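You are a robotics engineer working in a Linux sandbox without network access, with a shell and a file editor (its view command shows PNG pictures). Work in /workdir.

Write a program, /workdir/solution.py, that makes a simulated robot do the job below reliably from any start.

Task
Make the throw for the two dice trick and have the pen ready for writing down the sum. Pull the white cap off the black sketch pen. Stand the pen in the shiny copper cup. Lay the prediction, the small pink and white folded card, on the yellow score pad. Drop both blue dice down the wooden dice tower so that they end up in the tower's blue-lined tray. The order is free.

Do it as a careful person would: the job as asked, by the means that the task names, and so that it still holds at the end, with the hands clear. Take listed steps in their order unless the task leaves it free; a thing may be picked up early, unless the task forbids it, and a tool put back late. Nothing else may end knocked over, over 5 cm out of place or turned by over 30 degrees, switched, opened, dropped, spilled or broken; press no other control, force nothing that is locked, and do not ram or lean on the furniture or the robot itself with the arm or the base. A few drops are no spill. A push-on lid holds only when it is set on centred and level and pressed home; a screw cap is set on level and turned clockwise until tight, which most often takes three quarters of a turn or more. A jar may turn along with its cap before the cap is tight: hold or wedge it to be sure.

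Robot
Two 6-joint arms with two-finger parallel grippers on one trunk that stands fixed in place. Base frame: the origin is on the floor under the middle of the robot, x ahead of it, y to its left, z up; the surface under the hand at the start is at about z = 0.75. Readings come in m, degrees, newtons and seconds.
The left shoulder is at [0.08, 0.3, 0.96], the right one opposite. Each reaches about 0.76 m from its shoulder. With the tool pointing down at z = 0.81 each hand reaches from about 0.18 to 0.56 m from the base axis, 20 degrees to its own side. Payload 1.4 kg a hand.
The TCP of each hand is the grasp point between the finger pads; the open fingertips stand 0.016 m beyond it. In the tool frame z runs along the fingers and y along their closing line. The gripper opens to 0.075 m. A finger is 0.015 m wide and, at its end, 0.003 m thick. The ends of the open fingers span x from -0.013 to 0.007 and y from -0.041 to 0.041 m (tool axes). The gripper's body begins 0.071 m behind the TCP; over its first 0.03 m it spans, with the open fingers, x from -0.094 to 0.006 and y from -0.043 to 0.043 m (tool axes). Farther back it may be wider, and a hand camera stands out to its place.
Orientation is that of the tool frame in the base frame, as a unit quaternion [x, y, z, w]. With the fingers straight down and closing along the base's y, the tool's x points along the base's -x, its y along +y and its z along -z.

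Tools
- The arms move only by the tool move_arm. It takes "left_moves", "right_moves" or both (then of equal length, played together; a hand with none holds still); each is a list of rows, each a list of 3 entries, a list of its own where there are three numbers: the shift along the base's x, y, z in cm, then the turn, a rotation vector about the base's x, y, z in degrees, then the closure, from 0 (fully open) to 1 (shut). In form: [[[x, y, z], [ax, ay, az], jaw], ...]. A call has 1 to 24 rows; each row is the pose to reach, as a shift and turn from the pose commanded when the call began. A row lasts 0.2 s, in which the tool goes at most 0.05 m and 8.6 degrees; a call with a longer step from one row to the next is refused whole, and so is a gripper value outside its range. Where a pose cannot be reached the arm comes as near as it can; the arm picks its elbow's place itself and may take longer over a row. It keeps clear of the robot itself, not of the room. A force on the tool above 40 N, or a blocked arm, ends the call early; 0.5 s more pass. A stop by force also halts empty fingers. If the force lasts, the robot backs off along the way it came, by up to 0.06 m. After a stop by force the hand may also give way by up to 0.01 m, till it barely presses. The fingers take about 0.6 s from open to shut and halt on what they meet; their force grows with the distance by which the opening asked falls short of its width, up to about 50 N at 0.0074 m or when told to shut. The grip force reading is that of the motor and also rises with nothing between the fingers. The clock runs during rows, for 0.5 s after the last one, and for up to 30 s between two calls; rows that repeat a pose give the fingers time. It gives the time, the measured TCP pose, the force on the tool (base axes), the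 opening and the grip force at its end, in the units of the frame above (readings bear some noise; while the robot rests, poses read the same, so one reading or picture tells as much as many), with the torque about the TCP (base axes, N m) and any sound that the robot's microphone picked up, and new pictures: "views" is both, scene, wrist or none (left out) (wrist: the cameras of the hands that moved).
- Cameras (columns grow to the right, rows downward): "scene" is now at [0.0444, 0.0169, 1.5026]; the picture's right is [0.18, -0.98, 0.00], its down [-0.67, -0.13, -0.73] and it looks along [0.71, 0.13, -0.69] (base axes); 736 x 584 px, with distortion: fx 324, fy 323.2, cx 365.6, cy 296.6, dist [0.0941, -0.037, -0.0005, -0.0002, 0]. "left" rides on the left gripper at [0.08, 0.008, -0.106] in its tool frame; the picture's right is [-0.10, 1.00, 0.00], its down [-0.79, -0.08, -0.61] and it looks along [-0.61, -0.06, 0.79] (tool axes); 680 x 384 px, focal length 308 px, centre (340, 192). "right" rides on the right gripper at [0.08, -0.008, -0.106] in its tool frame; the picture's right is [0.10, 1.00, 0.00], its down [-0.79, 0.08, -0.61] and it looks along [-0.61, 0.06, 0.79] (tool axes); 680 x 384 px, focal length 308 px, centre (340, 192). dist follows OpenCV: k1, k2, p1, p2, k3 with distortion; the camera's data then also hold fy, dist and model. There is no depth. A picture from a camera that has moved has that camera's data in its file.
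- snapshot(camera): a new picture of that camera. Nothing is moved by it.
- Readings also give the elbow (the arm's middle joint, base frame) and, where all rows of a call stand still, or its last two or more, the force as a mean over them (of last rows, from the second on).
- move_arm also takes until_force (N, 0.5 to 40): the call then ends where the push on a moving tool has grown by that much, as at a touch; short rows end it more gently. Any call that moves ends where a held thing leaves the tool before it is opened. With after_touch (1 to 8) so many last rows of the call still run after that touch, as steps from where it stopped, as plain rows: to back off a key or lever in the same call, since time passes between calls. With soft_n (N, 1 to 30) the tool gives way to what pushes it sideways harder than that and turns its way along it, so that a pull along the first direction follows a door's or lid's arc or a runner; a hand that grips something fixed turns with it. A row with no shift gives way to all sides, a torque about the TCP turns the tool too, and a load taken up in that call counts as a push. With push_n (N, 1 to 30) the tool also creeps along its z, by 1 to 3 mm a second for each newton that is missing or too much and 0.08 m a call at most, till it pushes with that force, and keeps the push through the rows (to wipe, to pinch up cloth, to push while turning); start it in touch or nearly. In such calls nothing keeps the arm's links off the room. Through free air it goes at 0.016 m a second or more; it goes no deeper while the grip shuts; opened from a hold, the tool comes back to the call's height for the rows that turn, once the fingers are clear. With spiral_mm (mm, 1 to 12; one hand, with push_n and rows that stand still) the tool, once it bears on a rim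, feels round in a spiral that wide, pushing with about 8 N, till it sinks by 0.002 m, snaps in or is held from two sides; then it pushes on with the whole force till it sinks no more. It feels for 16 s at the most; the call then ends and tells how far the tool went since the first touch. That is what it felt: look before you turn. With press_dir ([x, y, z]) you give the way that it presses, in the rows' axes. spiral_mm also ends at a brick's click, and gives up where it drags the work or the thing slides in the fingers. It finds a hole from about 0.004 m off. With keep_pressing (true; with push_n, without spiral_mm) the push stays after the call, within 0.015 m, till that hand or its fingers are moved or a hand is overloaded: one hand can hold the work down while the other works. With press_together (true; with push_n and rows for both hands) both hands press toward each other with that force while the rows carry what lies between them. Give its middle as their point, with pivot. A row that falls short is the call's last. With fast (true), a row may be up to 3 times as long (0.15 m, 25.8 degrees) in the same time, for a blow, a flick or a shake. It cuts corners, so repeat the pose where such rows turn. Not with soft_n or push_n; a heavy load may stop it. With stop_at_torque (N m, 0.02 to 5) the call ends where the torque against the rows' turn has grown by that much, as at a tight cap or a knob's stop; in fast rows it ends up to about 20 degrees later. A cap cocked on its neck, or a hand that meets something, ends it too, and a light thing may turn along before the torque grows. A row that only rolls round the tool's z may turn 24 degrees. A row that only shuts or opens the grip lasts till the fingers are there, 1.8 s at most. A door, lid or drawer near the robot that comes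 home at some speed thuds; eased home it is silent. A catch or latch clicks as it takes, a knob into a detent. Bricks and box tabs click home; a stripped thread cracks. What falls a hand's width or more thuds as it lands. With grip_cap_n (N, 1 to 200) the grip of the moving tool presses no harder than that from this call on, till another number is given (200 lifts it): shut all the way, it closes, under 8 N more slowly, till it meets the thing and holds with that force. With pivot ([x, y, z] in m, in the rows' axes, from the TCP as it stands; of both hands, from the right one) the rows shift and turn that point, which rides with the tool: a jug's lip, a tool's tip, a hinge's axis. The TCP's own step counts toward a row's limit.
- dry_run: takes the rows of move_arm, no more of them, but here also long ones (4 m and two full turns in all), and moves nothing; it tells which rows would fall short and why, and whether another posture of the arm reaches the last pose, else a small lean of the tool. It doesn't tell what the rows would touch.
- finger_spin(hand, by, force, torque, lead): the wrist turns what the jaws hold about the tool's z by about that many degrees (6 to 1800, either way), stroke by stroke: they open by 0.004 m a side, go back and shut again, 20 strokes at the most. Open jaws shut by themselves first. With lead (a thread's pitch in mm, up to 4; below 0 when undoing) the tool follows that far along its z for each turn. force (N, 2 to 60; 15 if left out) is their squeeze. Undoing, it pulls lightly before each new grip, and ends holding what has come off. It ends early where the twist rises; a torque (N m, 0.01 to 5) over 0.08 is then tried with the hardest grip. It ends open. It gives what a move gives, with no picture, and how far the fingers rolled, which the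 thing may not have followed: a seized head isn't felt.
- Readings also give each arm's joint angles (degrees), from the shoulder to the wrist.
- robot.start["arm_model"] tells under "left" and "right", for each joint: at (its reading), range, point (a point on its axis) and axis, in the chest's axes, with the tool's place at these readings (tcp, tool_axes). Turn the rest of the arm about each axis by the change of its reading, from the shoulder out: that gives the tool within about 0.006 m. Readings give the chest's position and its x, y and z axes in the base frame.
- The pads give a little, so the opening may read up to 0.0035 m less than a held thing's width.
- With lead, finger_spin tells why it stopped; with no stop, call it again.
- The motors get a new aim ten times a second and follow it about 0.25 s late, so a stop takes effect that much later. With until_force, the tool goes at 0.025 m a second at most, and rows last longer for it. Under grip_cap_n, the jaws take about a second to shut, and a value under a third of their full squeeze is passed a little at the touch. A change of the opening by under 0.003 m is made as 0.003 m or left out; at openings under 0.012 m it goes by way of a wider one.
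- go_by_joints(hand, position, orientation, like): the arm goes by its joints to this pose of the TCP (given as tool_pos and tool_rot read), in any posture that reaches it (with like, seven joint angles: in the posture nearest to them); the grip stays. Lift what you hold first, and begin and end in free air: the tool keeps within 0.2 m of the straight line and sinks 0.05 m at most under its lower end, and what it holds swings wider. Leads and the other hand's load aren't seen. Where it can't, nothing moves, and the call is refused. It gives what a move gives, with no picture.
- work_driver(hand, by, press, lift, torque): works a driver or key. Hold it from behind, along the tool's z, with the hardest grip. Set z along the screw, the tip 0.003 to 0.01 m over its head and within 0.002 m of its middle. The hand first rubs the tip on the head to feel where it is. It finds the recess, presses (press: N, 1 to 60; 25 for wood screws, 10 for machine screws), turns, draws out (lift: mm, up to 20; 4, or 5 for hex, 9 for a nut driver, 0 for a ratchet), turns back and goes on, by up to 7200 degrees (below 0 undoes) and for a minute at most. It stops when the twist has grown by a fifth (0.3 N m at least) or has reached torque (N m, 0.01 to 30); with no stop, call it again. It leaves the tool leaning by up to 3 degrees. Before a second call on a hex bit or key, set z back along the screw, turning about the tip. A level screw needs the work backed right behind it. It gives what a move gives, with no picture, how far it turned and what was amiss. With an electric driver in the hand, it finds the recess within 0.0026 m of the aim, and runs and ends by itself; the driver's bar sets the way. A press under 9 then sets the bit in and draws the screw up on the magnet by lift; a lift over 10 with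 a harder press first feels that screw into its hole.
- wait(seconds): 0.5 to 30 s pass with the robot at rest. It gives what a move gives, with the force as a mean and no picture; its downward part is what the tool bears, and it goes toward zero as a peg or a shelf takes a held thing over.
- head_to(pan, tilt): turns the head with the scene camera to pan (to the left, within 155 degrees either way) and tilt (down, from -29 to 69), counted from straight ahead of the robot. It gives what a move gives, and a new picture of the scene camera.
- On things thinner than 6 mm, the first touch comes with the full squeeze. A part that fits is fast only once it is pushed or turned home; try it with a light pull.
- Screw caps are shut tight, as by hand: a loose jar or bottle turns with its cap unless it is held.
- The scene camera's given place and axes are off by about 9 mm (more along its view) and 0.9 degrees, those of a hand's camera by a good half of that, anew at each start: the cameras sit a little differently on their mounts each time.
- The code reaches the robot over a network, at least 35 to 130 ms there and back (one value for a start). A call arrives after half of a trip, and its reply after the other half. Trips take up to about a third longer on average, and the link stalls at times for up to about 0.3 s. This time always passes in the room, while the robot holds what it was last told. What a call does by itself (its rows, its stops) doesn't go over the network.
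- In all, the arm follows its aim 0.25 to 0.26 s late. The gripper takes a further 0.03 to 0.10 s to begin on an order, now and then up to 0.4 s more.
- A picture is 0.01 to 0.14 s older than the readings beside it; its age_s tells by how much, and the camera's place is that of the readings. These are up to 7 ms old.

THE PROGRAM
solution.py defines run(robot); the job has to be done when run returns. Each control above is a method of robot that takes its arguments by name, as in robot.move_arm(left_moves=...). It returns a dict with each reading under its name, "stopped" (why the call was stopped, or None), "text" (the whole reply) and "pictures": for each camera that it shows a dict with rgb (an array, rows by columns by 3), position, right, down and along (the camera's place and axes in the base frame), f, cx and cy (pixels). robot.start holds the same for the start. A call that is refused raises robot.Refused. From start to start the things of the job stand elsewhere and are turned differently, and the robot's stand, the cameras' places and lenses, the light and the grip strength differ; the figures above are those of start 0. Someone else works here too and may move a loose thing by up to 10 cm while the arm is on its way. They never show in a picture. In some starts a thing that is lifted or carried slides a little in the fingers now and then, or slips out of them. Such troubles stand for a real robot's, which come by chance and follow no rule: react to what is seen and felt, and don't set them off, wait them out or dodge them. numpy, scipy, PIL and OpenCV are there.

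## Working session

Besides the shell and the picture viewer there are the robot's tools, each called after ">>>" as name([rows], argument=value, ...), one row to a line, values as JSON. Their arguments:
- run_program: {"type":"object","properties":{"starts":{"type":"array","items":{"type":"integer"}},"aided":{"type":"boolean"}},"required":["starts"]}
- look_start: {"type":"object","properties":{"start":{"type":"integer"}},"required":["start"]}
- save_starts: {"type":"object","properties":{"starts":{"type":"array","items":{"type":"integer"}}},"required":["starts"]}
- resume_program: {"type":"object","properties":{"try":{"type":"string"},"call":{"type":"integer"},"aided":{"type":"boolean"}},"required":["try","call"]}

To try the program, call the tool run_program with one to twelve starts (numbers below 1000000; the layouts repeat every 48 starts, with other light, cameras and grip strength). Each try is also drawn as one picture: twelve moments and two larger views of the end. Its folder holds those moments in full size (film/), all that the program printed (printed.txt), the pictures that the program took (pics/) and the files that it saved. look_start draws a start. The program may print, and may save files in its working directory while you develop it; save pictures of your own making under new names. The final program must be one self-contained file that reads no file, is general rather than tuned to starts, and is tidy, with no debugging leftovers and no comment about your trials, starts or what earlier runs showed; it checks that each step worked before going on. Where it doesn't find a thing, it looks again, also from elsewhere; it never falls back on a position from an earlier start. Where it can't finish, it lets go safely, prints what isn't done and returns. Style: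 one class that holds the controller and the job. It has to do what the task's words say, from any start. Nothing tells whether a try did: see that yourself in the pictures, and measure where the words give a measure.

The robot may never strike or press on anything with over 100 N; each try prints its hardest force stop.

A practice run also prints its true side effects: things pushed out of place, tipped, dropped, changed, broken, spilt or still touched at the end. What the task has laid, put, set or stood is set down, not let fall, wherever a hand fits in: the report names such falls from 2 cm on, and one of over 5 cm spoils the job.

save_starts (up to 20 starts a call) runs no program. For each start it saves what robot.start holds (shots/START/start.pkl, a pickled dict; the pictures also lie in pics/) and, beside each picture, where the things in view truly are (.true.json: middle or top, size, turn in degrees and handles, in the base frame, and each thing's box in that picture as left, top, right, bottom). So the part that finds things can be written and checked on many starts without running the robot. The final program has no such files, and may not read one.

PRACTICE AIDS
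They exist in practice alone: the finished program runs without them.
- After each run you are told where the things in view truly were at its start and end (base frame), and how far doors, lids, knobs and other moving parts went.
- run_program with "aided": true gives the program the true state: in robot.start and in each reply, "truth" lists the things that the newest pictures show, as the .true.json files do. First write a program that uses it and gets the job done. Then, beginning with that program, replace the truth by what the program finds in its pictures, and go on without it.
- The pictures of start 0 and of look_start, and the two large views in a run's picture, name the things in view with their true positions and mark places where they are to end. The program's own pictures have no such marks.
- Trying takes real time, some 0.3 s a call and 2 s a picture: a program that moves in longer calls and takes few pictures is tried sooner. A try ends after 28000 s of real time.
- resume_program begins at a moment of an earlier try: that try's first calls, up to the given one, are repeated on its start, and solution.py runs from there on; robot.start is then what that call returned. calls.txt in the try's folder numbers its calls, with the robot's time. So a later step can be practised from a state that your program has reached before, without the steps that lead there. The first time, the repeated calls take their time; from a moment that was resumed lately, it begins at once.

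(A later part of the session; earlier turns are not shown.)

```bash
cd /workdir; cat src/e_core.py src/f_motion.py
```

```text
class DiceTrick:
    """Controls the robot and does the job."""

    def __init__(self, robot):
        self.robot = robot
        self.reading = robot.start
        self.random = np.random.default_rng(0)
        self.errors = np.zeros(len(ERROR_SIZE))
        self.certainty = np.diag(1 / ERROR_SIZE)
        self.play = {hand: np.zeros(6) for hand in HANDS}
        self.aim = {hand: self.read_joints(hand) for hand in HANDS}
        self.closure = {hand: 0.0 for hand in HANDS}
        self.given_mount = {hand: self.read_mount(hand) for hand in HANDS}
        self.given_head = self.backdrop = self.table = None
        self.table_top = self.work_area = self.within_reach = self.room = self.clutter = None
        self.places, self.held = {}, {}
        self.doubts = []
        self.capped = True
        self.delivered = Counter()
        self.parts = {"both dice down the tower, into its tray": (self.dice_are_thrown, self.throw_die),
                      "the card on the pad": (self.card_is_laid, self.lay_card),
                      "the cap off the pen and the pen in the cup": (self.pen_is_stood, self.stand_pen)}
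        self.part, self.done = None, {}
        self.setbacks, self.past_setbacks = 0, Counter()

    # ------------------------------------------------------------------------ calibration

    def read_joints(self, hand):
        return np.delete(np.array(self.reading[hand + "_joint angles"], float), 2)

    def read_mount(self, hand):
        picture = self.reading["pictures"][hand]
        axes = Rotation.from_quat(self.reading[hand + "_tool_rot"]).as_matrix()
        return ((np.array(picture["position"]) - self.reading[hand + "_tool_pos"]) @ axes,
                np.array([picture["right"], picture["down"], picture["along"]]) @ axes)

    def opening(self, hand):
        return self.reading[hand + "_width"]

    def holds(self, hand):
        return self.opening(hand) > 0.002

    def offsets(self, hand, joints):
        return joint_errors(self.errors[ERROR_PART[hand]], gravity_torques(hand, joints)) + self.play[hand]

    def joints(self, hand):
        read = self.read_joints(hand)
        return read + self.offsets(hand, read)

    def pose(self, hand):
        return forward(hand, self.joints(hand))

    def mount(self, hand):
        """Place and axes of a hand's camera in the tool frame."""
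        errors, (at, axes) = self.errors[ERROR_PART[hand]], self.given_mount[hand]
        return at + errors[15:] @ axes, axes @ rot_vector(errors[12:15]).T

    def camera(self, name):
        """Place and axes of a camera in the base frame."""
        if name == "scene":
            errors, (at, axes) = self.errors[ERROR_PART[name]], self.given_head
            return {"at": at + errors[3:] @ axes, "axes": axes @ rot_vector(errors[:3]).T}
        (position, tool), (at, axes) = self.pose(name), self.mount(name)
        return {"at": position + tool @ at, "axes": axes @ tool.T}

    def refine(self, hand, misfit):
        """Fits the errors, and the present play of one arm, to a measurement and to all earlier ones.

        Returns the square root of the errors' information matrix with the measurement in it.
        """
        before, sizes = self.errors.copy(), np.r_[JOINT_PLAY, ERROR_SIZE]

        def residuals(values):
            self.play[hand], self.errors = np.split(values * sizes, [6])
            play = np.sign(values[:6]) * np.sqrt(4 * np.log1p(values[:6] ** 2 / 4))
            return np.r_[play, self.certainty @ (self.errors - before), misfit()]

        fit = least_squares(residuals, np.r_[np.zeros(6), before] / sizes, method="lm", xtol=1e-4, ftol=1e-4)
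        residuals(fit.x)
        return np.linalg.qr(fit.jac / sizes, mode="r")[6:, 6:]

    def calibrate_mount(self, hand, views):
        """Measures the camera's place on the hand from pictures of the open fingers."""
        given, axes = self.given_mount[hand][0], self.mount(hand)[1]
        shift, quality = camera_shift(views, (given, axes))
        if quality > 0.45:
            seen, noise = axes @ (given + shift), [0.0004, 0.0004, 0.0015]
            self.certainty = self.refine(hand, lambda: (self.mount(hand)[1] @ self.mount(hand)[0] - seen) / noise)

    def register(self, hand, view):
        """Refines the calibration by laying a hand's picture of the table over the head's."""
        before = self.errors.copy()
        for reach, tolerance in ((32, 4.0), (6, 1.2)):
            view.update(self.camera(hand))
            self.backdrop.update(self.camera("scene"))
            matches = match_patches(table_pattern(view, 0.42), table_pattern(self.backdrop), reach)
            seen, known = agreeing_matches(*matches, tolerance)
            self.errors = before
            if not len(seen):
                continue
            lines = {hand: (seen - view["at"]) @ view["axes"].T,
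                     "scene": (known - self.backdrop["at"]) @ self.backdrop["axes"].T}
            noise = np.sqrt(len(seen) / 10) * (0.0007 + 0.004 * np.linalg.norm(seen - view["at"], axis=1))[:, None]

            def misfit():
                ends = [onto_level(camera["at"], lines[name] @ camera["axes"], TABLE)
                        for name in lines for camera in [self.camera(name)]]
                return ((ends[0] - ends[1])[:, :2] / noise).ravel()

            certainty = self.refine(hand, misfit)
        if len(seen) and length(np.r_[self.certainty @ (self.errors - before), self.play[hand] / JOINT_PLAY]) < 7:
            self.certainty = certainty
        else:
            self.errors, self.play[hand] = before, np.zeros(6)
        view.update(self.camera(hand))

    def prepare(self):
        """Clears the head's sight of the table and calibrates the cameras and arms against one another."""
        for hand in HANDS:
            self.drive(hand, [solve(hand, np.array([0.27, 0.3 * SIDE[hand], 0.93]), tool_axes(0)), PARKED])
        self.reading = self.robot.head_to(pan=0, tilt=55)
        self.backdrop = make_view(self.reading["pictures"]["scene"], 2)
        self.given_head = self.backdrop["at"], self.backdrop["axes"]
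        self.table = table_points(self.backdrop)
        parked, self.reading = self.reading, self.robot.start
        views = {hand: [self.hand_view(hand)] for hand in HANDS}
        self.reading = parked
        self.survey()
        for hand in HANDS:
            for point in ((0.45, 0.0), (0.65, 0.12 * SIDE[hand])):
                if self.go_to_see(hand, lying(point, 0)[0]):
                    views[hand].append(self.look(hand))
            self.calibrate_mount(hand, views[hand])
        self.backdrop.update(self.camera("scene"))
        self.table = table_points(self.backdrop)

    # ------------------------------------------------------------------------ seeing

    def mask_robot(self, view, own=None):
        """Leaves only that part of a view valid which shows the table, or things in front of it."""
        view["valid"] = paint(np.zeros_like(view["valid"]), view, [self.table], 1)
        for hand in HANDS:
            fingers = [placed(self.pose(hand), solid) for solid in finger_solids(self.opening(hand))]
            paint(view["valid"], view, fingers + ([] if hand == own else arm_solids(hand, self.joints(hand))), 0, 5)
        return view

    def hand_view(self, hand, calibrate=True):
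        """The latest picture of a hand's camera, with its true pose."""
        view = self.mask_robot({**make_view(self.reading["pictures"][hand]), **self.camera(hand)}, hand)
        if calibrate:
            self.register(hand, view)
        return self.mask_robot(view, hand)

    def look(self, hand, calibrate=True):
        self.send(hand, [self.aim[hand]] * 2, views="wrist")
        return self.hand_view(hand, calibrate)

    def look_ahead(self):
        picture = self.robot.snapshot(camera="scene")["pictures"]["scene"]
        return self.mask_robot({**make_view(picture, 2), **self.camera("scene")})

    def in_hand(self, hand):
        return chain(self.pose(hand), undo(self.held[hand][1]))

    def without_others(self, name, views):
        """The views with every other known thing blanked out; the pad only where it could be mistaken for this one."""
        things = {**self.places, **{held[0]: self.in_hand(hand) for hand, held in self.held.items()}}
        spared = (name, "pad") if kind_of(name).shade in ("blue", "pale", "copper", "wood") else (name,)
        solids = [solid for other, place in things.items() if other not in spared for solid in body_of(other, place)]
        return [{**view, "valid": paint(view["valid"].copy(), view, solids, 0, 5)} for view in views]

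    def note(self, name, place):
        """Keeps a thing's place; what the head saw there is no unknown clutter."""
        self.places[name] = place
        self.backdrop.update(self.camera("scene"))
        shadow = paint(np.zeros_like(self.backdrop["valid"]), self.backdrop, body_of(name, place), 1, 16)
        self.clutter &= to_map(self.backdrop, shadow) == 0

    def locate(self, name, views, turns=(0,)):
        """Finds a thing in views, near its last place and `turns` from it if it has one; tells whether it did."""
        views, last = self.without_others(name, views), self.places.get(name)
        region = self.table_top if name in DICE else self.work_area if name in TARGETS else self.within_reach
        if last is None:
            fits = find(name, views, region, 4)
        else:
            middle = middle_of(name, last)
            nearby = find(name, views, region & (map_range(middle) < 0.15), 2)
            fits = [(quality - 0.1, place) for quality, place in nearby]
            fits.append(fit_place(name, views, middle, heading_of(last[1][:, 0]) + np.array(turns)))
        fits = [(quality - 0.08 * sum(kind is kind_of(name) and length(point - middle_of(name, place)) < 0.03
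                                      for kind, point in self.doubts), place) for quality, place in fits]
        quality, place = max(fits, key=first, default=(0, None))
        if quality <= kind_of(name).least:
            return False
        if self.is_on_pad(name, place):
            place = fit_place(name, views, middle_of(name, place), [heading_of(place[1][:, 0])], TABLE + PAD_HEIGHT)[1]
        if last is not None and len(turns) == 1 and kind_of(name).shade == "thin":
            place = without_slide(name, place, last)
        self.note(name, place)
        return True

    def is_on_pad(self, name, place):
        if name in ("tower", "pad") or "pad" not in self.places:
            return False
        return bool((np.abs(placed(undo(self.places["pad"]), middle_of(name, place))[:2]) < PAD.max(axis=0)[:2]).all())

    def touching(self, name, place):
        """What the hand may come close to when it takes a thing."""
        return [name, "pad"] if self.is_on_pad(name, place) else [name]

    def survey(self):
        """Finds all things afresh with the arms out of the way; what the head can't see keeps its place."""
        for hand in HANDS:
            self.park(hand)
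        view, known, self.places = self.look_ahead(), self.places, {}
        bare, seen = to_map(view, bare_table(view)) > 0.5, to_map(view, view["valid"]) > 0.5
        taken = cv2.morphologyEx(np.uint8(seen & ~bare), cv2.MORPH_OPEN, np.ones((3, 3))) > 0
        self.room = map_distance(taken | ~seen)
        self.table_top = map_distance(~seen) > 0.012
        self.work_area = (map_distance(~seen) > 0.02) & (map_range(np.array([0.35, 0.0])) < 0.57)
        self.within_reach = self.work_area & (np.minimum(*(map_range(arm_base(hand)) for hand in HANDS)) < 0.72)
        self.clutter = cv2.morphologyEx(cv2.morphologyEx(np.uint8(taken), cv2.MORPH_CLOSE, np.ones((9, 9))),
                                        cv2.MORPH_OPEN, np.ones((7, 7))) > 0
        for name in (*TARGETS, *DICE, *(["pen"] if self.capped else ["barrel", "cap"]), "card"):
            if not self.locate(name, [view]) and name in known:
                is_double = name in DICE and any(length(known[name][0] - at) < 0.03 for at, _ in self.places.values())
                if not is_double and share_seen(name, known[name], self.without_others(name, [view])) < 0.6:
                    self.note(name, known[name])
        return view

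    def go_to_see(self, hand, *points):
        """Brings a hand's camera to where it has the clearest sight of some points, if there is such a place."""
        middle, options = np.mean(points, axis=0), []
        solids = [solid for solid in self.obstacles() if solid_distance(solid, middle[None])[0] > 0]
        for swing, tilt, roll, distance in product(range(-75, 76, 25), (-15, 0, 15, 30, 42), range(-90, 91, 45),
                                                   (0.26, 0.32, 0.4, 0.5)):
            heading = bearing_from(hand, middle) + swing
            axes = tool_axes(heading, tilt, roll)
            camera = middle - distance * axes @ SIGHT
            position = camera - axes @ self.mount(hand)[0]
            is_high = position[2] > TABLE + CUP_HEIGHT + 0.03 and camera[2] - middle[2] > 0.45 * distance
            if is_high and solve(hand, position, axes) is not None:
                glare = max(np.sin(np.radians(heading)), 0) * (tilt + 25) / 30
                cost = 8 * distance + abs(tilt) / 30 + abs(swing) / 90 + glare + 2 * (roll != 0)
                options.append((cost + 10 * share_hidden(points, camera, solids), (position, axes)))
        pose = self.easiest(hand, options, self.clearance_test(hand, spare=0.02), 0.0)[1]
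        if pose is not None:
            self.travel(hand, pose)
        return pose is not None

    def is_faint(self, name, views, sharpness, least):
        """Tells whether a thing's place is well in sight and yet doesn't look like it."""
        place, views = self.places[name], self.without_others(name, views)
        return share_seen(name, place, views) > 0.5 and likeness(name, place, views, sharpness) < least

    def glance(self, hand, name, calibrate=True):
        """Looks at a thing with a hand and the head, and renews the place of any other that has been moved."""
        views = [self.look(hand, calibrate), self.look_ahead()]
        for other in list(self.places):
            if other != name and self.is_faint(other, views, sharpness=2, least=0.3):
                self.locate(other, views)
        return views

    def watch(self, hand, name, calibrate=True):
        """Renews the place of a thing that a hand is going for; raises where it is plainly gone."""
        views = self.glance(hand, name, calibrate)
        if not self.locate(name, views) and self.is_faint(name, views, sharpness=0, least=0.18):
            self.doubt(name)

    def doubt(self, name):
        self.doubts.append((kind_of(name), middle_of(name, self.places.pop(name))))
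        raise RuntimeError(f"the {name} is not where it was seen")

    def has_stayed(self, hand, name):
        """A last look from close by: tells whether a thing is still where the hand is going for it."""
        before = self.places[name]
        self.watch(hand, name, calibrate=False)
        after = self.places[name]
        shift = length(middle_of(name, after) - middle_of(name, before))
        turn = abs(wrap(heading_of(after[1][:, 0]) - heading_of(before[1][:, 0]), 180))
        if shift > (0.02 if name == "tower" else 0.015) or (turn > 25 and name in ("card", "pen", "barrel")):
            return False
        self.places[name] = before
        return True

    def need(self, *names):
        """Searches with the hands' cameras for things that the head doesn't find."""
        for spot in [point for _, point in self.doubts[-1:]] + SEARCH_SPOTS:
            missing, hand = [name for name in names if name not in self.places], hands_by_range(spot)[0]
            if not missing:
                return
            if self.go_to_see(hand, spot):
                view = self.look(hand)
                for name in missing:
                    self.locate(name, [view])
        for name in names:
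            if name not in self.places:
                self.setbacks += MOST_SETBACKS // 2
                raise RuntimeError(f"the {name} is nowhere to be seen")

    # ------------------------------------------------------------------------ motion

    def obstacles(self, without=()):
        solids = [solid for name, place in self.places.items() if name not in without for solid in bounds(name, place)]
        if "cup" in self.places and self.delivered["cup"] and "left" not in self.held:
            solids.append((placed(self.places["cup"], 0.1 * UP), np.eye(3), 0.02 * UP, 0.055))
        return solids

    def clearance_test(self, hand, opening=None, load=None, without=(), low=False, partner=False, spare=0.0):
        """A function of the joint angles that tells how far the arm and its load are from everything else.

        With `low` the fingertips and the load may touch the table; `spare` is taken off the distance.
        """
        if load is None:
            load = load_spheres(*self.held[hand]) if hand in self.held else NO_LOAD
        on_hand = np.vstack([hand_spheres(self.opening(hand) if opening is None else opening, self.mount(hand)), load])
        allowed = 0.03 * low * ((np.hypot(on_hand[:, 0], on_hand[:, 2]) < 0.016) | (on_hand[:, 3] < 0.0015))
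        solids, clutter = self.obstacles(without) + TRUNK, map_distance(self.clutter)
        other = OTHER[hand]
        beside = arm_spheres(other, self.joints(other), hand_spheres(self.opening(other), self.mount(other)))

        def clearance(joints):
            spheres = arm_spheres(hand, joints, on_hand)
            centres, heights = spheres[:, :3], spheres[:, 2] - TABLE
            gaps = [solid_distance(solid, centres) - MARGIN for solid in solids]
            gaps.append(np.hypot(clutter[map_cells(centres)], np.maximum(heights - CLUTTER_HEIGHT, 0)))
            gaps.append(heights + np.pad(allowed, (0, len(spheres) - len(allowed))))
            if partner:
                gaps.append((cdist(centres, beside[:, :3]) - beside[:, 3]).min(axis=1))
            return float((np.min(gaps, axis=0) - spheres[:, 3]).min()) - spare

        return clearance

    def easiest(self, hand, options, clearance, rise=HOVER):
        """Of (cost, pose) options, the one that the hand takes most easily from above, with its cost."""
        best = np.inf, None
        varied = [(cost + self.random.uniform(0, 0.4 * self.setbacks), pose) for cost, pose in options]
        for cost, pose in sorted(varied, key=first):
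            if cost < best[0]:
                best = min(best, (cost + hardship(hand, pose, clearance, rise), pose), key=first)
        return best

    def route(self, hand, goal, growth):
        """Joint waypoints from here to a goal that keep clear of everything, or None.

        Near its ends the route may be as tight as they are; from there the gap has to widen at a rate of `growth`.
        """
        start, clearance = self.joints(hand), self.clearance_test(hand, partner=True)
        ends = [(forward(hand, joints), clearance(joints)) for joints in (start, goal)]

        def is_free(joints):
            position = forward(hand, joints)[0]
            need = min(gap - 0.003 + growth * length(position - pose[0]) for pose, gap in ends)
            return clearance(joints) > min(need, 0.03)

        nodes = [start, goal]
        for ((position, axes), _), rise, back in product(ends, (0.04, 0.1), (0.0, 0.05, 0.12)):
            nodes.append(solve(hand, position + rise * UP - back * axes[:, 2], axes))
        for extra in (0, 40, 150):
            for _ in range(extra):
                bearing, out, height, tilt, roll = self.random.uniform([-80, 0.2, 0.9, 0, -90],
                                                                       [50, 0.55, 1.15, 80, 90])
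                bearing *= -SIDE[hand]
                position = np.r_[(arm_base(hand) + out * rot_z(bearing)[:, 0])[:2], height]
                nodes.append(solve(hand, position, tool_axes(bearing, tilt, roll * (1 - tilt / 90))))
            nodes = nodes[:2] + [joints for joints in nodes[2:] if joints is not None and is_free(joints)]
            costs, checked = cdist(nodes * JOINT_SWEEP, nodes * JOINT_SWEEP) + 0.02, set()
            while np.isfinite((search := dijkstra(costs, indices=1, return_predecessors=True))[0][0]):
                order = [0]
                while order[-1] != 1:
                    order.append(search[1][order[-1]])
                for i, j in zip(order, order[1:]):
                    if (i, j) not in checked:
                        steps = np.linspace(nodes[i], nodes[j], int(costs[i, j] / 0.012) + 2)[1:-1]
                        if not all(map(is_free, self.random.permutation(steps))):
                            costs[i, j] = costs[j, i] = 0
                            break
                        checked.add((i, j))
                else:
                    return [nodes[i] for i in order[1:]]
        return None

    def send(self, hand, aims, **options):
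        """One call of the robot, with a row for each set of joint aims; returns why it ended early, if it did."""
        position, axes = forward(hand, self.aim[hand])
        rows = [[(100 * (to - position)).tolist(), turn_between(axes, turned).tolist(), self.closure[hand]]
                for to, turned in (forward(hand, aim) for aim in aims)]
        self.reading = self.robot.move_arm(**{hand + "_moves": rows}, **options)
        stopped = self.reading["stopped"] or ("out of reach" if "out of reach" in self.reading["text"] else None)
        self.aim[hand] = self.read_joints(hand) if stopped else aims[-1]
        return stopped

    def anchor(self, hand):
        """Commands the pose that a hand is in: a call that ended early leaves the commanded pose in doubt."""
        joints, reading = self.read_joints(hand), self.reading
        with suppress(self.robot.Refused):
            self.reading = self.robot.go_by_joints(hand=hand, position=reading[hand + "_tool_pos"],
                                                   orientation=reading[hand + "_tool_rot"],
                                                   like=reading[hand + "_joint angles"])
            self.aim[hand] = joints

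    def drive(self, hand, waypoints, pace=1.0, **options):
        """Follows true joint waypoints, with a lead against friction; returns why it was stopped, if it was."""
        path, aims, way = [self.read_joints(hand)], [self.aim[hand]], np.zeros(6)
        for joints in waypoints:
            joints = joints - self.offsets(hand, joints)
            count = int(np.abs(joints - path[-1]).max() / 1.5) + 1
            moving = np.abs(joints - path[-1]) > 0.04
            way = np.where(moving, np.sign(joints - path[-1]), way)
            lead = np.where(moving, way * JOINT_FRICTION, aims[-1] - path[-1])
            path += list(np.linspace(path[-1], joints, count + 1)[1:])
            aims += [joints + lead for joints in path[-count:]]
        poses = [forward(hand, aim) for aim in aims]
        efforts = np.cumsum([0] + [max(length(b[0] - a[0]) / 0.04, length(turn_between(a[1], b[1])) / 7.5,
                                       np.abs(step).max() / 7.0, 1e-6) / pace
                                   for a, b, step in zip(poses, poses[1:], np.diff(aims, axis=0))])
        left = np.r_[0, 0.02, 0.1, 0.35, np.arange(0.9, efforts[-1])]
        stations = efforts[-1] - left[left < efforts[-1]][::-1]
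        rows = np.stack([np.interp(stations, efforts, column) for column in np.transpose(aims)], axis=1)
        for part in np.array_split(rows, (len(rows) + 23) // 24):
            if stopped := self.send(hand, part, **options):
                return stopped
        return None

    def follow(self, hand, waypoints, pace=1.0):
        if stopped := self.drive(hand, waypoints, pace):
            raise RuntimeError(f"the {hand} arm was stopped: {stopped}")

    def glide(self, hand, pose, pace=0.5, settle=False):
        """Moves the TCP straight to a pose; with `settle`, corrects what friction leaves of the way."""
        position, axes = self.pose(hand)
        turn = turn_between(axes, pose[1])
        shares = np.linspace(0, 1, int(length(pose[0] - position) / 0.015) + 2)[1:]
        waypoints = [inverse(hand, position + share * (pose[0] - position), rot_vector(share * turn) @ axes)
                     for share in shares]
        if any(joints is None for joints in waypoints):
            raise RuntimeError(f"the {hand} arm can't reach")
        self.follow(hand, waypoints, pace)
        for _ in range(2 * settle):
            if length(self.pose(hand)[0] - pose[0]) > 0.0018:
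                self.follow(hand, waypoints[-1:], pace)

    def cross(self, hand, goal):
        """Goes to joint angles by a free route."""
        waypoints = self.route(hand, goal, 0.25) or self.route(hand, goal, 0.05)
        if waypoints is None:
            raise RuntimeError(f"the {hand} arm finds no free way")
        self.play[hand] = np.zeros(6)
        self.follow(hand, waypoints)

    def park(self, hand):
        if np.abs(self.joints(hand) - PARKED).max() > 8:
            self.cross(hand, PARKED)

    def travel(self, hand, pose):
        """Goes to a pose of the TCP; the other arm makes room unless it holds something."""
        other = OTHER[hand]
        if other not in self.held:
            self.park(other)
        goal = solve(hand, *pose)
        if goal is None:
            raise RuntimeError(f"the {hand} arm can't reach")
        self.cross(hand, goal)

    def grip(self, hand, opening):
        """Opens or shuts the fingers and returns the opening that they reach."""
        self.closure[hand] = float(np.clip(1 - opening / FULL_OPENING, 0, 1))
        self.send(hand, [self.aim[hand]] * 2)
        return self.opening(hand)
```

```bash
cd /workdir; sed -n 1,260p src/g_skills.py
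```

```text
    # ------------------------------------------------------------------------ picking and placing

    def plan_pick(self, name, place, grasps, onward, hands=HANDS):
        """The hand and grasp that take a thing most easily and suit what follows, or None."""
        options, without, spare = [], self.touching(name, place), -min(0.002 * self.setbacks, MARGIN)
        for hand in hands:
            clearance = self.clearance_test(hand, opening_for(name), NO_LOAD, without, low=True, spare=spare)
            options += [(cost + self.random.uniform(0, 0.4 * self.setbacks) +
                         hardship(hand, chain(place, grasp), clearance, HOVER), hand, grasp) for cost, grasp in grasps]
        lowest, plan = np.inf, None
        for cost, hand, grasp in sorted(options, key=first):
            if cost < lowest and (total := cost + onward(hand, grasp)[0]) < lowest:
                lowest, plan = total, (hand, grasp)
        return plan

    def inspect(self, name):
        """Takes a close look at a thing and returns the views; the hand's alone decides where the two disagree."""
        point, turns = middle_of(name, self.places[name]), range(0, kind_of(name).period, 90)
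        for hand in hands_by_range(point):
            if self.go_to_see(hand, point):
                views = self.glance(hand, name)
                if not (self.locate(name, views, turns) or self.locate(name, views[:1], turns)):
                    self.doubt(name)
                return views
        return []

    def confirm(self, target, points, view, test):
        """Tells whether a test holds for the head's view or, failing that, for a close look at points of a target."""
        if target not in self.places:
            return False
        if test(view):
            return True
        points = placed(self.places[target], np.array(points))
        for hand in hands_by_range(points.mean(axis=0)):
            self.grip(hand, FULL_OPENING)
            if self.go_to_see(hand, *points):
                view = self.look(hand)
                self.locate(target, [view])
                if test(view):
                    return True
        return False

    def close_on(self, hand, name, pose):
        """Comes down the last bit onto a pose, shuts the fingers and checks what they hold."""
        self.glide(hand, pose, 0.25)
        least, most = HELD_WIDTHS[name.split()[-1]]
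        if not least <= self.grip(hand, 0.0) <= most:
            self.grip(hand, opening_for(name))
            self.glide(hand, raised(pose, HOVER))
            raise RuntimeError(f"the {hand} hand missed the {name}")

    def pick_up(self, name, grasps, hand, grasp):
        """Takes a thing by a planned grasp, or by one close to it that suits what the hand sees from above."""
        planned = chain(self.places[name], grasp)
        self.grip(hand, opening_for(name))
        self.travel(hand, raised(planned, HOVER))
        self.watch(hand, name)
        place = self.places[name]
        poses = [(cost, chain(place, other)) for cost, other in grasps if abs(other[1][2, 2] - grasp[1][2, 2]) < 0.01]
        options = [(cost + turn / 15, pose) for cost, pose in poses
                   if (turn := length(turn_between(planned[1], pose[1]))) < 25 and length(pose[0] - planned[0]) < 0.025]
        clearance = self.clearance_test(hand, without=self.touching(name, place), low=True, spare=-MARGIN)
        pose = self.easiest(hand, options, clearance, 0.03)[1]
        if pose is None:
            raise RuntimeError(f"the {name} has been moved")
        self.glide(hand, raised(pose, 0.04))
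        self.glide(hand, raised(pose, 0.015), settle=True)
        if not self.has_stayed(hand, name):
            raise RuntimeError(f"the {name} has been moved")
        self.close_on(hand, name, pose)
        self.held[hand] = name, chain(undo(self.places.pop(name)), pose)
        self.glide(hand, raised(pose, HOVER))

    def check_hold(self, hand):
        """The name of what a hand holds; raises where it has slipped out."""
        if not self.holds(hand):
            raise RuntimeError(f"the {self.held[hand][0]} has slipped out of the {hand} hand")
        return self.held[hand][0]

    def plan_put(self, hand, name, grasp, places, without=()):
        """Of (cost, place) options for a held thing, the easiest: its cost and the pose of the TCP."""
        clearance = self.clearance_test(hand, opening_for(name), load_spheres(name, grasp), [name, *without], low=True,
                                        partner=OTHER[hand] in self.held)
        return self.easiest(hand, [(cost, chain(place, grasp)) for cost, place in places], clearance)

    def release(self, hand, pose, rise=HOVER, opening=None):
        """Lowers the held thing till the TCP has a pose, lets go of it and backs off upward."""
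        self.glide(hand, pose, 0.25)
        name = self.check_hold(hand)
        self.places[name] = self.in_hand(hand)
        del self.held[hand]
        self.grip(hand, opening or opening_for(name))
        self.glide(hand, raised(pose, rise))

    def free_places(self, name, near, headings):
        """Costs and places on the bare table for a thing, the nearer to a point the cheaper."""
        size = np.ptp(np.vstack(kind_of(name).body), axis=0).max() / 2
        spots = map_points(np.argwhere((self.room > size + 0.025)[::12, ::12]) * 12)
        spots = sorted(spots, key=lambda spot: length(spot[:2] - near[:2]))[:60]
        return [(12 * length(spot[:2] - near[:2]) + ramp(self.room[map_cells(spot)][0], size + 0.07, size),
                 lying(spot - rot_z(heading) @ kind_of(name).mark.mean(axis=0), heading))
                for spot in spots for heading in headings]

    def set_down(self, hand, places):
        """Sets the held thing down at the easiest of (cost, place) options, as low as the hand can get."""
        poses = (self.plan_put(hand, *self.held[hand], [(cost, raised(place, rise)) for cost, place in places])[1]
                 for rise in (0.001, 0.004, 0.01, 0.018))
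        pose = next((pose for pose in poses if pose is not None), None)
        if pose is None:
            raise RuntimeError(f"the {hand} hand finds no room for the {self.held[hand][0]}")
        self.travel(hand, raised(pose, HOVER))
        self.look(hand)
        self.glide(hand, raised(pose, 0.015), settle=True)
        self.release(hand, pose)

    def shift(self, name, grasps, headings, is_handy):
        """Moves a thing to a free place from where the job can be done with it."""
        places = []
        for cost, place in sorted(self.free_places(name, np.array([0.4, 0.0]), headings), key=first)[:150]:
            if len(places) < 12 and is_handy(place):
                places.append((cost, place))
        plan = self.plan_pick(name, self.places[name], grasps,
                              lambda hand, grasp: self.plan_put(hand, name, grasp, places))
        if plan is not None:
            self.pick_up(name, grasps, *plan)
            self.set_down(plan[0], places)
        return plan is not None

    def bring_to(self, hand, target, plan, rise=HOVER):
        """Carries the held thing over a target, which a look from there confirms; returns the pose to release it."""
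        for _ in range(4):
            pose, before = plan()[1], middle_of(target, self.places[target])
            if pose is None:
                break
            self.travel(hand, raised(pose, rise))
            self.watch(hand, target)
            moved = middle_of(target, self.places[target]) - before
            if length(moved) < 0.015:
                pose = pose[0] + moved, pose[1]
                self.glide(hand, raised(pose, rise), settle=True)
                self.glide(hand, raised(pose, 0.012), settle=True)
                if self.has_stayed(hand, target):
                    return pose
                self.glide(hand, raised(pose, rise))
                raise RuntimeError(f"the {target} has moved")
        raise RuntimeError(f"the {hand} hand can't get to the {target}")

    # ------------------------------------------------------------------------ the dice

    def plan_drop(self, hand):
        """The die is let go close over the top baffle's end or, at the limit of reach, a little nearer the arm."""
        tower, options = self.places["tower"], []
        middle = placed(tower, np.array([0.0, SHAFT_MIDDLE, BAFFLE_END[2]]))
        bearing = bearing_from(hand, middle)
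        spots = ((0, placed(tower, BAFFLE_END)), (4, middle - 0.015 * rot_z(bearing)[:, 0]))
        for (cost, spot), fall, swing, tilt in product(spots, FALLS, range(-40, 41, 10), range(20, 91, 5)):
            axes = tool_axes(bearing + swing, tilt)
            cost += 250 * (fall - FALLS[0]) + abs(swing) / 40 + abs(tilt - 40) / 40
            options.append((cost, (spot + fall * UP - axes @ PINCH, axes)))
        return self.easiest(hand, options, self.clearance_test(hand, DROP_OPENING, NO_LOAD, spare=0.003))

    def plan_guard(self, hand, partner=False):
        """Where a hand, on its side, best covers the tray's far end, so that a lively die doesn't jump out."""
        if self.setbacks >= MOST_SETBACKS // 2:
            return np.inf, None
        options = []
        for shift in product(np.linspace(-0.045, 0.045, 7), np.linspace(-0.075, 0.03, 8), (-0.009, 0.0, 0.005)):
            point = placed(self.places["tower"], OVER_TRAY + shift)
            for swing, roll in product(range(-45, 46, 15), (90, -90)):
                axes = tool_axes(bearing_from(hand, point) + swing, 75, roll)
                cost = 100 * np.hypot(1.5 * shift[0], shift[1]) + 150 * shift[2] + abs(swing) / 60
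                options.append((cost, (point - axes @ PALM, axes)))
        clearance = self.clearance_test(hand, DROP_OPENING, NO_LOAD, partner=partner, spare=-0.001)
        return self.easiest(hand, options, clearance, 0.04)

    def plan_rake(self, hand, name, stroke):
        top = placed(self.places[name], DIE * UP)
        clearance = self.clearance_test(hand, 0.0, without=[name], low=True)
        options = []
        for swing, tilt, roll in product(range(-50, 51, 10), range(47, 75, 3), (90, -90)):
            heading = bearing_from(hand, top) + swing
            axes = tool_axes(heading, tilt, roll)
            pose = top + rot_z(heading) @ RAKE_TIP - axes @ FINGERTIP.mean(axis=0), axes
            cost = tilt / 30 + abs(swing) / 20 + hardship(hand, drawn_back(pose, stroke), clearance, 0.04)
            options.append((cost, pose))
        return self.easiest(hand, options, clearance, 0.03)

    def rake(self, name):
        """Draws a die that is out of reach nearer, with the shut fingers on its top."""
        top = placed(self.places[name], DIE * UP)
        plans = [(cost - 50 * stroke, pose, hand, stroke) for hand, stroke in product(HANDS, STROKES)
                 for cost, pose in [self.plan_rake(hand, name, stroke)]]
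        _, pose, hand, stroke = min(plans, key=first)
        if pose is None:
            raise RuntimeError(f"no hand reaches the {name}")
        self.grip(hand, 0.0)
        self.travel(hand, raised(pose, 0.03))
        self.watch(hand, name)
        moved = placed(self.places[name], DIE * UP) - top
        if length(moved) > 0.015:
            raise RuntimeError(f"the {name} has been moved")
        start = pose[0] + moved, pose[1]
        end = drawn_back(start, stroke)
        self.glide(hand, raised(start, 0.018), settle=True)
        for station in (start, end, raised(end, 0.04)):
            self.glide(hand, station, 0.25)

    def drop_die(self, hand):
        """Lets the held die fall down the tower, while the other hand guards the tray if it reaches there."""
        pose, other = self.bring_to(hand, "tower", lambda: self.plan_drop(hand)), OTHER[hand]
        name = self.check_hold(hand)
        self.delivered["tower"] += 1
        guard = self.plan_guard(other, partner=True)[1]
        if guard is not None:
            self.grip(other, DROP_OPENING)
            self.travel(other, raised(guard, 0.03))
            self.glide(other, guard, settle=True)
        self.release(hand, pose, opening=DROP_OPENING)
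        del self.places[name]
        if guard is not None:
            self.glide(other, raised(guard, 0.04))

    def throw_die(self):
        self.need("tower")
        if not any(name in self.places for name in DICE):
            self.need(DICE[0])
        name = min((name for name in DICE if name in self.places), key=lambda name: self.places[name][0][0])
        self.inspect(name)
        costs = {hand: self.plan_drop(hand)[0] + 2 * min(self.plan_guard(OTHER[hand])[0], UNGUARDED) for hand in HANDS}
        for hands in ([hand for hand in HANDS if costs[hand] < min(costs.values()) + 6], HANDS):

            def plan(place):
                return self.plan_pick(name, place, DIE_GRASPS, lambda hand, _: (costs[hand], None), hands)

            if (found := plan(self.places[name])) is not None:
                self.pick_up(name, DIE_GRASPS, *found)
                return self.drop_die(found[0])
            if self.shift(name, DIE_GRASPS, range(0, 360, 30), plan):
                return
        self.rake(name)

    def dice_in_tray(self, view):
        """The points at which a view shows dice in the tray."""
        up_to_ramp = np.vstack([LINING, LINING + [0.0, 0.02, 0.0]])
        tray = paint(np.zeros_like(view["valid"]), view, [placed(self.places["tower"], up_to_ramp)], 1, 6)
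        view, points = {**view, "valid": view["valid"] * tray * (colour(view, "blue") > 0.5)}, []
        for _ in DICE:
            quality, place = max(find("throw", [view], self.work_area, 2), key=first, default=(0, None))
            if quality < KINDS["throw"].least:
                break
            points.append(place[0])
            paint(view["valid"], view, body_of("throw", place), 0, 3)
        return points

    def dice_are_thrown(self, view):
        """The shaft may hide part of the tray, so a die also counts that lies well away from one seen before."""
        seen = []

        def shows_both(view):
```

```bash
cd /workdir; sed -n 260,500p src/g_skills.py; cat src/z_run.py; cat dev/build.sh dev/ed.py dev/exp8.py dev/sum.sh dev/lg.sh
```

```text
        def shows_both(view):
            points = self.dice_in_tray(view)
            seen.extend(points)
            return len(points) == len(DICE) or any(length(one - other) > 2 * DIE for one in points for other in seen)

        return (self.delivered["tower"] >= len(DICE) and not any(name in self.places for name in DICE) and
                self.confirm("tower", TRAY_SPOTS, view, shows_both))

    # ------------------------------------------------------------------------ the card

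    def plan_laying(self, hand, grasp):
        pad = self.places["pad"][0]
        inward = rot_z(bearing_from(hand, pad))[:, 0]
        level = TABLE + PAD_HEIGHT + 0.002
        places = [(80 * short, lying(pad - short * inward, heading, level))
                  for short in (0.0, 0.01, 0.02) for heading in range(0, 360, 15)]
        return self.plan_put(hand, "card", grasp, places, ["pad"])

    def lay_card(self):
        self.need("pad", "card")
        self.inspect("card")

        def plan(place):
            return self.plan_pick("card", place, CARD_GRASPS, self.plan_laying)

        if (found := plan(self.places["card"])) is None:
            if not self.shift("card", CARD_GRASPS, range(0, 360, 45), plan):
                raise RuntimeError("no hand can take the card")
            return
        hand = found[0]
        self.pick_up("card", CARD_GRASPS, *found)
        self.release(hand, self.bring_to(hand, "pad", lambda: self.plan_laying(hand, self.held[hand][1])))
        self.delivered["pad"] += 1

    def share_covered(self, view):
        """The share of the pad's middle that doesn't have the yellow of its paper."""
        middle = placed(self.places["pad"], block(np.array(PAD_HALF) - 0.014, PAD_HEIGHT, PAD_HEIGHT))
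        middle = paint(np.zeros_like(view["valid"]), view, [middle], 1) * view["valid"] > 0
        if middle.sum() < 100:
            return 0.0
        yellow, light = (view["warm"] - view["red"])[middle], view["light"][middle]
        return float(((yellow < np.median(yellow) - 0.1) | ((yellow < 0.1) & (light < 0.88 * np.median(light)))).mean())

    def card_is_laid(self, view):
        return (self.delivered["pad"] > 0 and
                self.confirm("pad", [PAD_HEIGHT * UP], view, lambda view: self.share_covered(view) > 0.08))

    # ------------------------------------------------------------------------ the pen

    def plan_meeting(self, name, grasp):
        """Where the right hand best holds the pen out to the left one: the cost and the pose of its TCP."""
        clearance = self.clearance_test("left", opening_for(name), NO_LOAD, [name])
        pulled = CAP_GRASP[0] + [PULLS[0], 0, 0], CAP_GRASP[1]
        options = []
        for x, y, height, heading in product((0.33, 0.37, 0.41), (-0.08, -0.03), (0.05, 0.085, 0.12), (90, 70, 110)):
            place = lying((x, y), heading, TABLE + height)
            cost = 20 * height + abs(heading - 90) / 40 + 10 * abs(x - 0.37)
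            cost += ramp(self.room[map_cells(place[0])][0], 0.08, 0)
            cost += sum(hardship("left", chain(place, other), clearance, 0.04) for other in (pulled, TIP_GRASP))
            options.append((cost, chain(place, grasp)))
        clearance = self.clearance_test("right", 0.01, load_spheres(name, grasp), [name])
        return self.easiest("right", options, clearance, 0.04)

    def take_from_right(self, name, grasp):
        """The left hand grips a part of the pen that the right one holds out."""
        self.grip("left", opening_for(name))
        self.travel("left", raised(chain(self.in_hand("right"), grasp), 0.04))
        self.look("left")
        pose = chain(self.in_hand("right"), grasp)
        self.glide("left", raised(pose, 0.015), settle=True)
        self.close_on("left", name, pose)
        return pose

    def pull_cap(self, home):
        """The left hand pulls the cap off the pen in the right one and sets it down near a point."""
        position, axes = self.take_from_right("cap", CAP_GRASP)
        along = self.in_hand("right")[1][:, 0]

        def are_apart():
            return (self.pose("left")[0] - chain(self.in_hand("right"), CAP_GRASP)[0]) @ along > CAP_LENGTH + 0.01

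        self.capped = False
        self.held = {"left": ("cap", chain(undo(CAP_SEAT), CAP_GRASP)), "right": ("barrel", self.held["right"][1])}
        for pull in PULLS:
            if all(map(self.holds, HANDS)) and not are_apart():
                with suppress(RuntimeError):
                    self.glide("left", (position + pull * along, axes), 0.2)
        if not self.holds("right"):
            self.held["left"] = "pen", CAP_GRASP
        elif not are_apart():
            del self.held["left"]
        if not (all(map(self.holds, HANDS)) and are_apart()):
            raise RuntimeError("the cap hasn't come off in the hand")
        self.set_down("left", self.free_places("cap", home, range(0, 360, 20)))

    def find_pen(self):
        """Takes a close look at the pen, sees whether it wears its cap and returns its name."""
        name = "pen" if self.capped else "barrel"
        self.need("cup", name)
        views = self.inspect(name)
        if views and not self.capped:
            place = self.places[name]
            place = fit_place("pen", views, middle_of(name, place), heading_of(place[1][:, 0]) + np.array([0, 180]))[1]
            if likeness("cap", chain(place, CAP_SEAT), views) > 0.4:
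                self.capped, name = True, "pen"
                self.places = {other: self.places[other] for other in self.places if other not in ("barrel", "cap")}
                self.note(name, place)
        return name

    def plan_standing(self, grasp):
        floor = placed(self.places["cup"], (CUP_FLOOR + 0.008) * UP)
        options = [(abs(lean) / 10, chain((floor - CAP_RADIUS * axes[:, 2], axes), grasp))
                   for heading, lean in product(range(0, 360, 20), (0, 8, -8))
                   for axes in [rot_z(heading) @ rot_y(lean - 90)]]
        return self.easiest("left", options, self.clearance_test("left", 0.02, NO_LOAD), CUP_HEIGHT + 0.015)

    def stand_pen(self):
        name = self.find_pen()
        home = placed(self.places[name], CAP_ON.mean(axis=0))

        def plan(place):
            return self.plan_pick(name, place, BUTT_GRASPS, lambda *_: (0.0, None), ["right"])

        if (found := plan(self.places[name])) is None:
            if not self.shift(name, PEN_GRASPS, (90, 60), plan):
                raise RuntimeError("no hand can take the pen")
            return
        self.pick_up(name, BUTT_GRASPS, *found)
        pose = self.plan_meeting(*self.held["right"])[1]
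        if pose is None:
            raise RuntimeError("the hands have no room to meet")
        self.travel("right", pose)
        self.look("right")
        if self.capped:
            self.pull_cap(home)
        self.take_from_right("barrel", TIP_GRASP)
        self.held = {"left": ("barrel", TIP_GRASP)}
        self.grip("right", opening_for("barrel"))
        position, axes = self.pose("right")
        self.glide("right", (position - 0.07 * self.in_hand("left")[1][:, 0] + 0.04 * UP, axes))
        rise = CUP_HEIGHT + 0.015
        self.release("left", self.bring_to("left", "cup", lambda: self.plan_standing(TIP_GRASP), rise), rise)
        del self.places["barrel"]
        self.delivered["cup"] += 1

    def standing_likeness(self, view):
        """How well a line, greyer than the copper or darker than the table, fits a pen that stands in the cup."""
        cup = self.places["cup"]
        rim = project(view, placed(cup, ring(CUP_RIM, CUP_HEIGHT))).astype(np.int32)
        valid = cv2.polylines(view["valid"].copy(), [rim], True, 0, 8)
        weights = np.dstack([valid, paint(0.5 * valid, view, body_of("cup", cup), 0, 3)])
        image = np.dstack([view["red"], np.log(view["light"])])

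        def fit(heading, out, lean):
            along = (rot_z(heading) @ rot_y(lean))[:, 2]
            at_rim = placed(cup, CUP_HEIGHT * UP) + out * rot_z(heading)[:, 0]
            across = np.cross(along, at_rim - view["at"]) / length(at_rim - view["at"])
            if length(across) < 0.4:
                return 0.0
            line = at_rim + np.outer(np.linspace(-0.05, 0.035, 24), along)
            aside = 2.2 * PEN_RADIUS * across / length(across)
            middle, *sides = (sample(image, project(view, points)) for points in (line, line + aside, line - aside))
            depth = (np.minimum(*sides) - middle) * sample(weights, project(view, line))
            return float(ramp(depth.max(axis=1), 0.1, 0.25).mean())

        stances = [(0.002, 0), (0.006, 0), (0.012, 0)] + [(CUP_RIM - PEN_RADIUS, lean) for lean in (14, 24, 34)]
        rough = sorted(product(range(0, 360, 6), stances), key=lambda option: -fit(option[0], *option[1]))
        return max(climb(lambda stance: fit(*stance), (heading, *stance), (3, 0.002, 3), 2)[0]
                   for heading, stance in rough[:3])

    def pen_is_stood(self, view):
        return (self.delivered["cup"] > 0 and
                self.confirm("cup", [CUP_HEIGHT * UP], view, lambda view: self.standing_likeness(view) > 0.5))

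    # ------------------------------------------------------------------------ the job

    def clear_up(self):
        """Frees the hands from wherever a step was broken off, and sets down what they hold."""
        self.reading = self.robot.wait(seconds=1.0)
        self.held = {hand: held for hand, held in self.held.items() if self.holds(hand)}
        for hand in HANDS:
            if hand not in self.held and self.closure[hand] > 0.9:
                self.grip(hand, 0.04)
            pose = self.pose(hand)
            if pose[0][2] < TABLE + HOVER + 0.02 and solve(hand, *raised(pose, 0.04)) is not None:
                self.glide(hand, raised(pose, 0.04))
            self.anchor(hand)
        for hand, (name, _) in list(self.held.items()):
            self.set_down(hand, self.free_places(name, np.array([0.42, 0.05 * SIDE[hand]]), range(0, 360, 30)))

    def attempt(self, action):
        """Tells whether an action ran to its end; where it didn't, says why."""
        try:
            action()
        except Exception as trouble:
            print("Setback:", trouble)
            self.setbacks += 1
            return False
        return True

    def recover(self):
        if not any(self.attempt(self.clear_up) for _ in range(3)):
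            for hand in list(self.held):
                del self.held[hand]
                self.grip(hand, FULL_OPENING)

    def advance(self):
        """Checks the parts of the job in turn and works on the first open one that isn't given up."""
        view = self.survey()
        for part, (is_done, step) in self.parts.items():
            self.part, self.setbacks = part, self.past_setbacks[part]
            self.done[part] = is_done(view)
            if not self.done[part] and self.setbacks < MOST_SETBACKS:
                return step()
        self.part = None

    def run(self):
        if not self.attempt(self.prepare):
            self.recover()
        for _ in range(MOST_STEPS):
            if not self.attempt(self.advance):
                self.recover()
            elif self.part is None:
                break
            self.past_setbacks[self.part] = self.setbacks
        for hand in HANDS:
            self.attempt(lambda: self.park(hand))
        for part in self.parts:
            print("Done:" if self.done.get(part) else "NOT done:", part)


def run(robot):
    DiceTrick(robot).run()
#!/bin/bash
# usage: build.sh [extra dev files]; concatenates the sources
cd /workdir; cat src/[a-y]_*.py > /tmp/core.py
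if [ $# -eq 0 ]; then cat /tmp/core.py src/z_run.py > solution.py; else cat /tmp/core.py dev/rec.py "$@" > solution.py; fi
python3 -m py_compile solution.py
def sub(f,a,b,n=1):
    s=open(f).read(); assert s.count(a)>=1,(f,a); open(f,'w').write(s.replace(a,b,n))
def swap(f,a,b,new):
    s=open(f).read();i=s.index(a);j=s.index(b,i+1) if b else len(s);open(f,'w').write(s[:i]+new+s[j:])
A,B,C,D,E,F,G=['/workdir/src/'+x for x in 'a_head.py b_geom.py c_vision.py d_things.py e_core.py f_motion.py g_skills.py'.split()]
def run(robot):
    robot = Rec(robot); LOGF = open('dev.txt', 'w')
    d = DiceTrick(robot); instrument(d, robot, LOGF)
    try:
        d.run()
        LOGF.write('FINAL LOOKS\n')
        for n, p, t in (('tower', TRAY_SPOTS, d.dice_in_tray), ('pad', [PAD_HEIGHT*UP], d.share_covered), ('cup', [CUP_HEIGHT*UP], d.standing_likeness)):
            d.confirm(n, p, None, lambda v: v is not None and t(v))
        for h in HANDS: d.park(h)
    except Exception:
        LOGF.write(traceback.format_exc()); print(traceback.format_exc()[-300:])
    finally:
        robot.save(); LOGF.close()
#!/bin/bash
# usage: sum.sh NNN ; one line of events for each start of a batch
for r in /workdir/runs/$1_*; do echo -n "${r##*start}: "; awk '/FINAL LOOKS/{exit} /> drop_die/{on=1;printf "drop %s ",$3} /> survey/{on=0} on&&/plan_guard/{split($4,a,",");printf "g%s; ",substr(a[1],2)} /> shift|> rake/{printf "%s %s; ",$2,$3} /TROUBLE/{printf "%s; ",$0} /count_dice/{c=c $4} /standing_l/{s=s " " $4} END{print "| counts " c " | stand" s}' $r/dev.txt | cut -c1-600; done
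#!/bin/bash
# usage: lg.sh run from_pattern [n] ; the trace without the surveys' details
f=$(ls -d /workdir/runs/$1*/dev.txt | head -1)
awk -v p="$2" 'index($0,p){on=1} on' $f | awk '/> survey/{s=1; print; next} s&&/^  (locate|glide|travel)/{next} {s=0; print}' | grep -v "plan_pick.*#[0-9]* 0.[0-9]s$" | sed 's/ play .*\] #/ #/; s/ [0-9.]*s$//' | cut -c1-140 | head -${3:-80}
```

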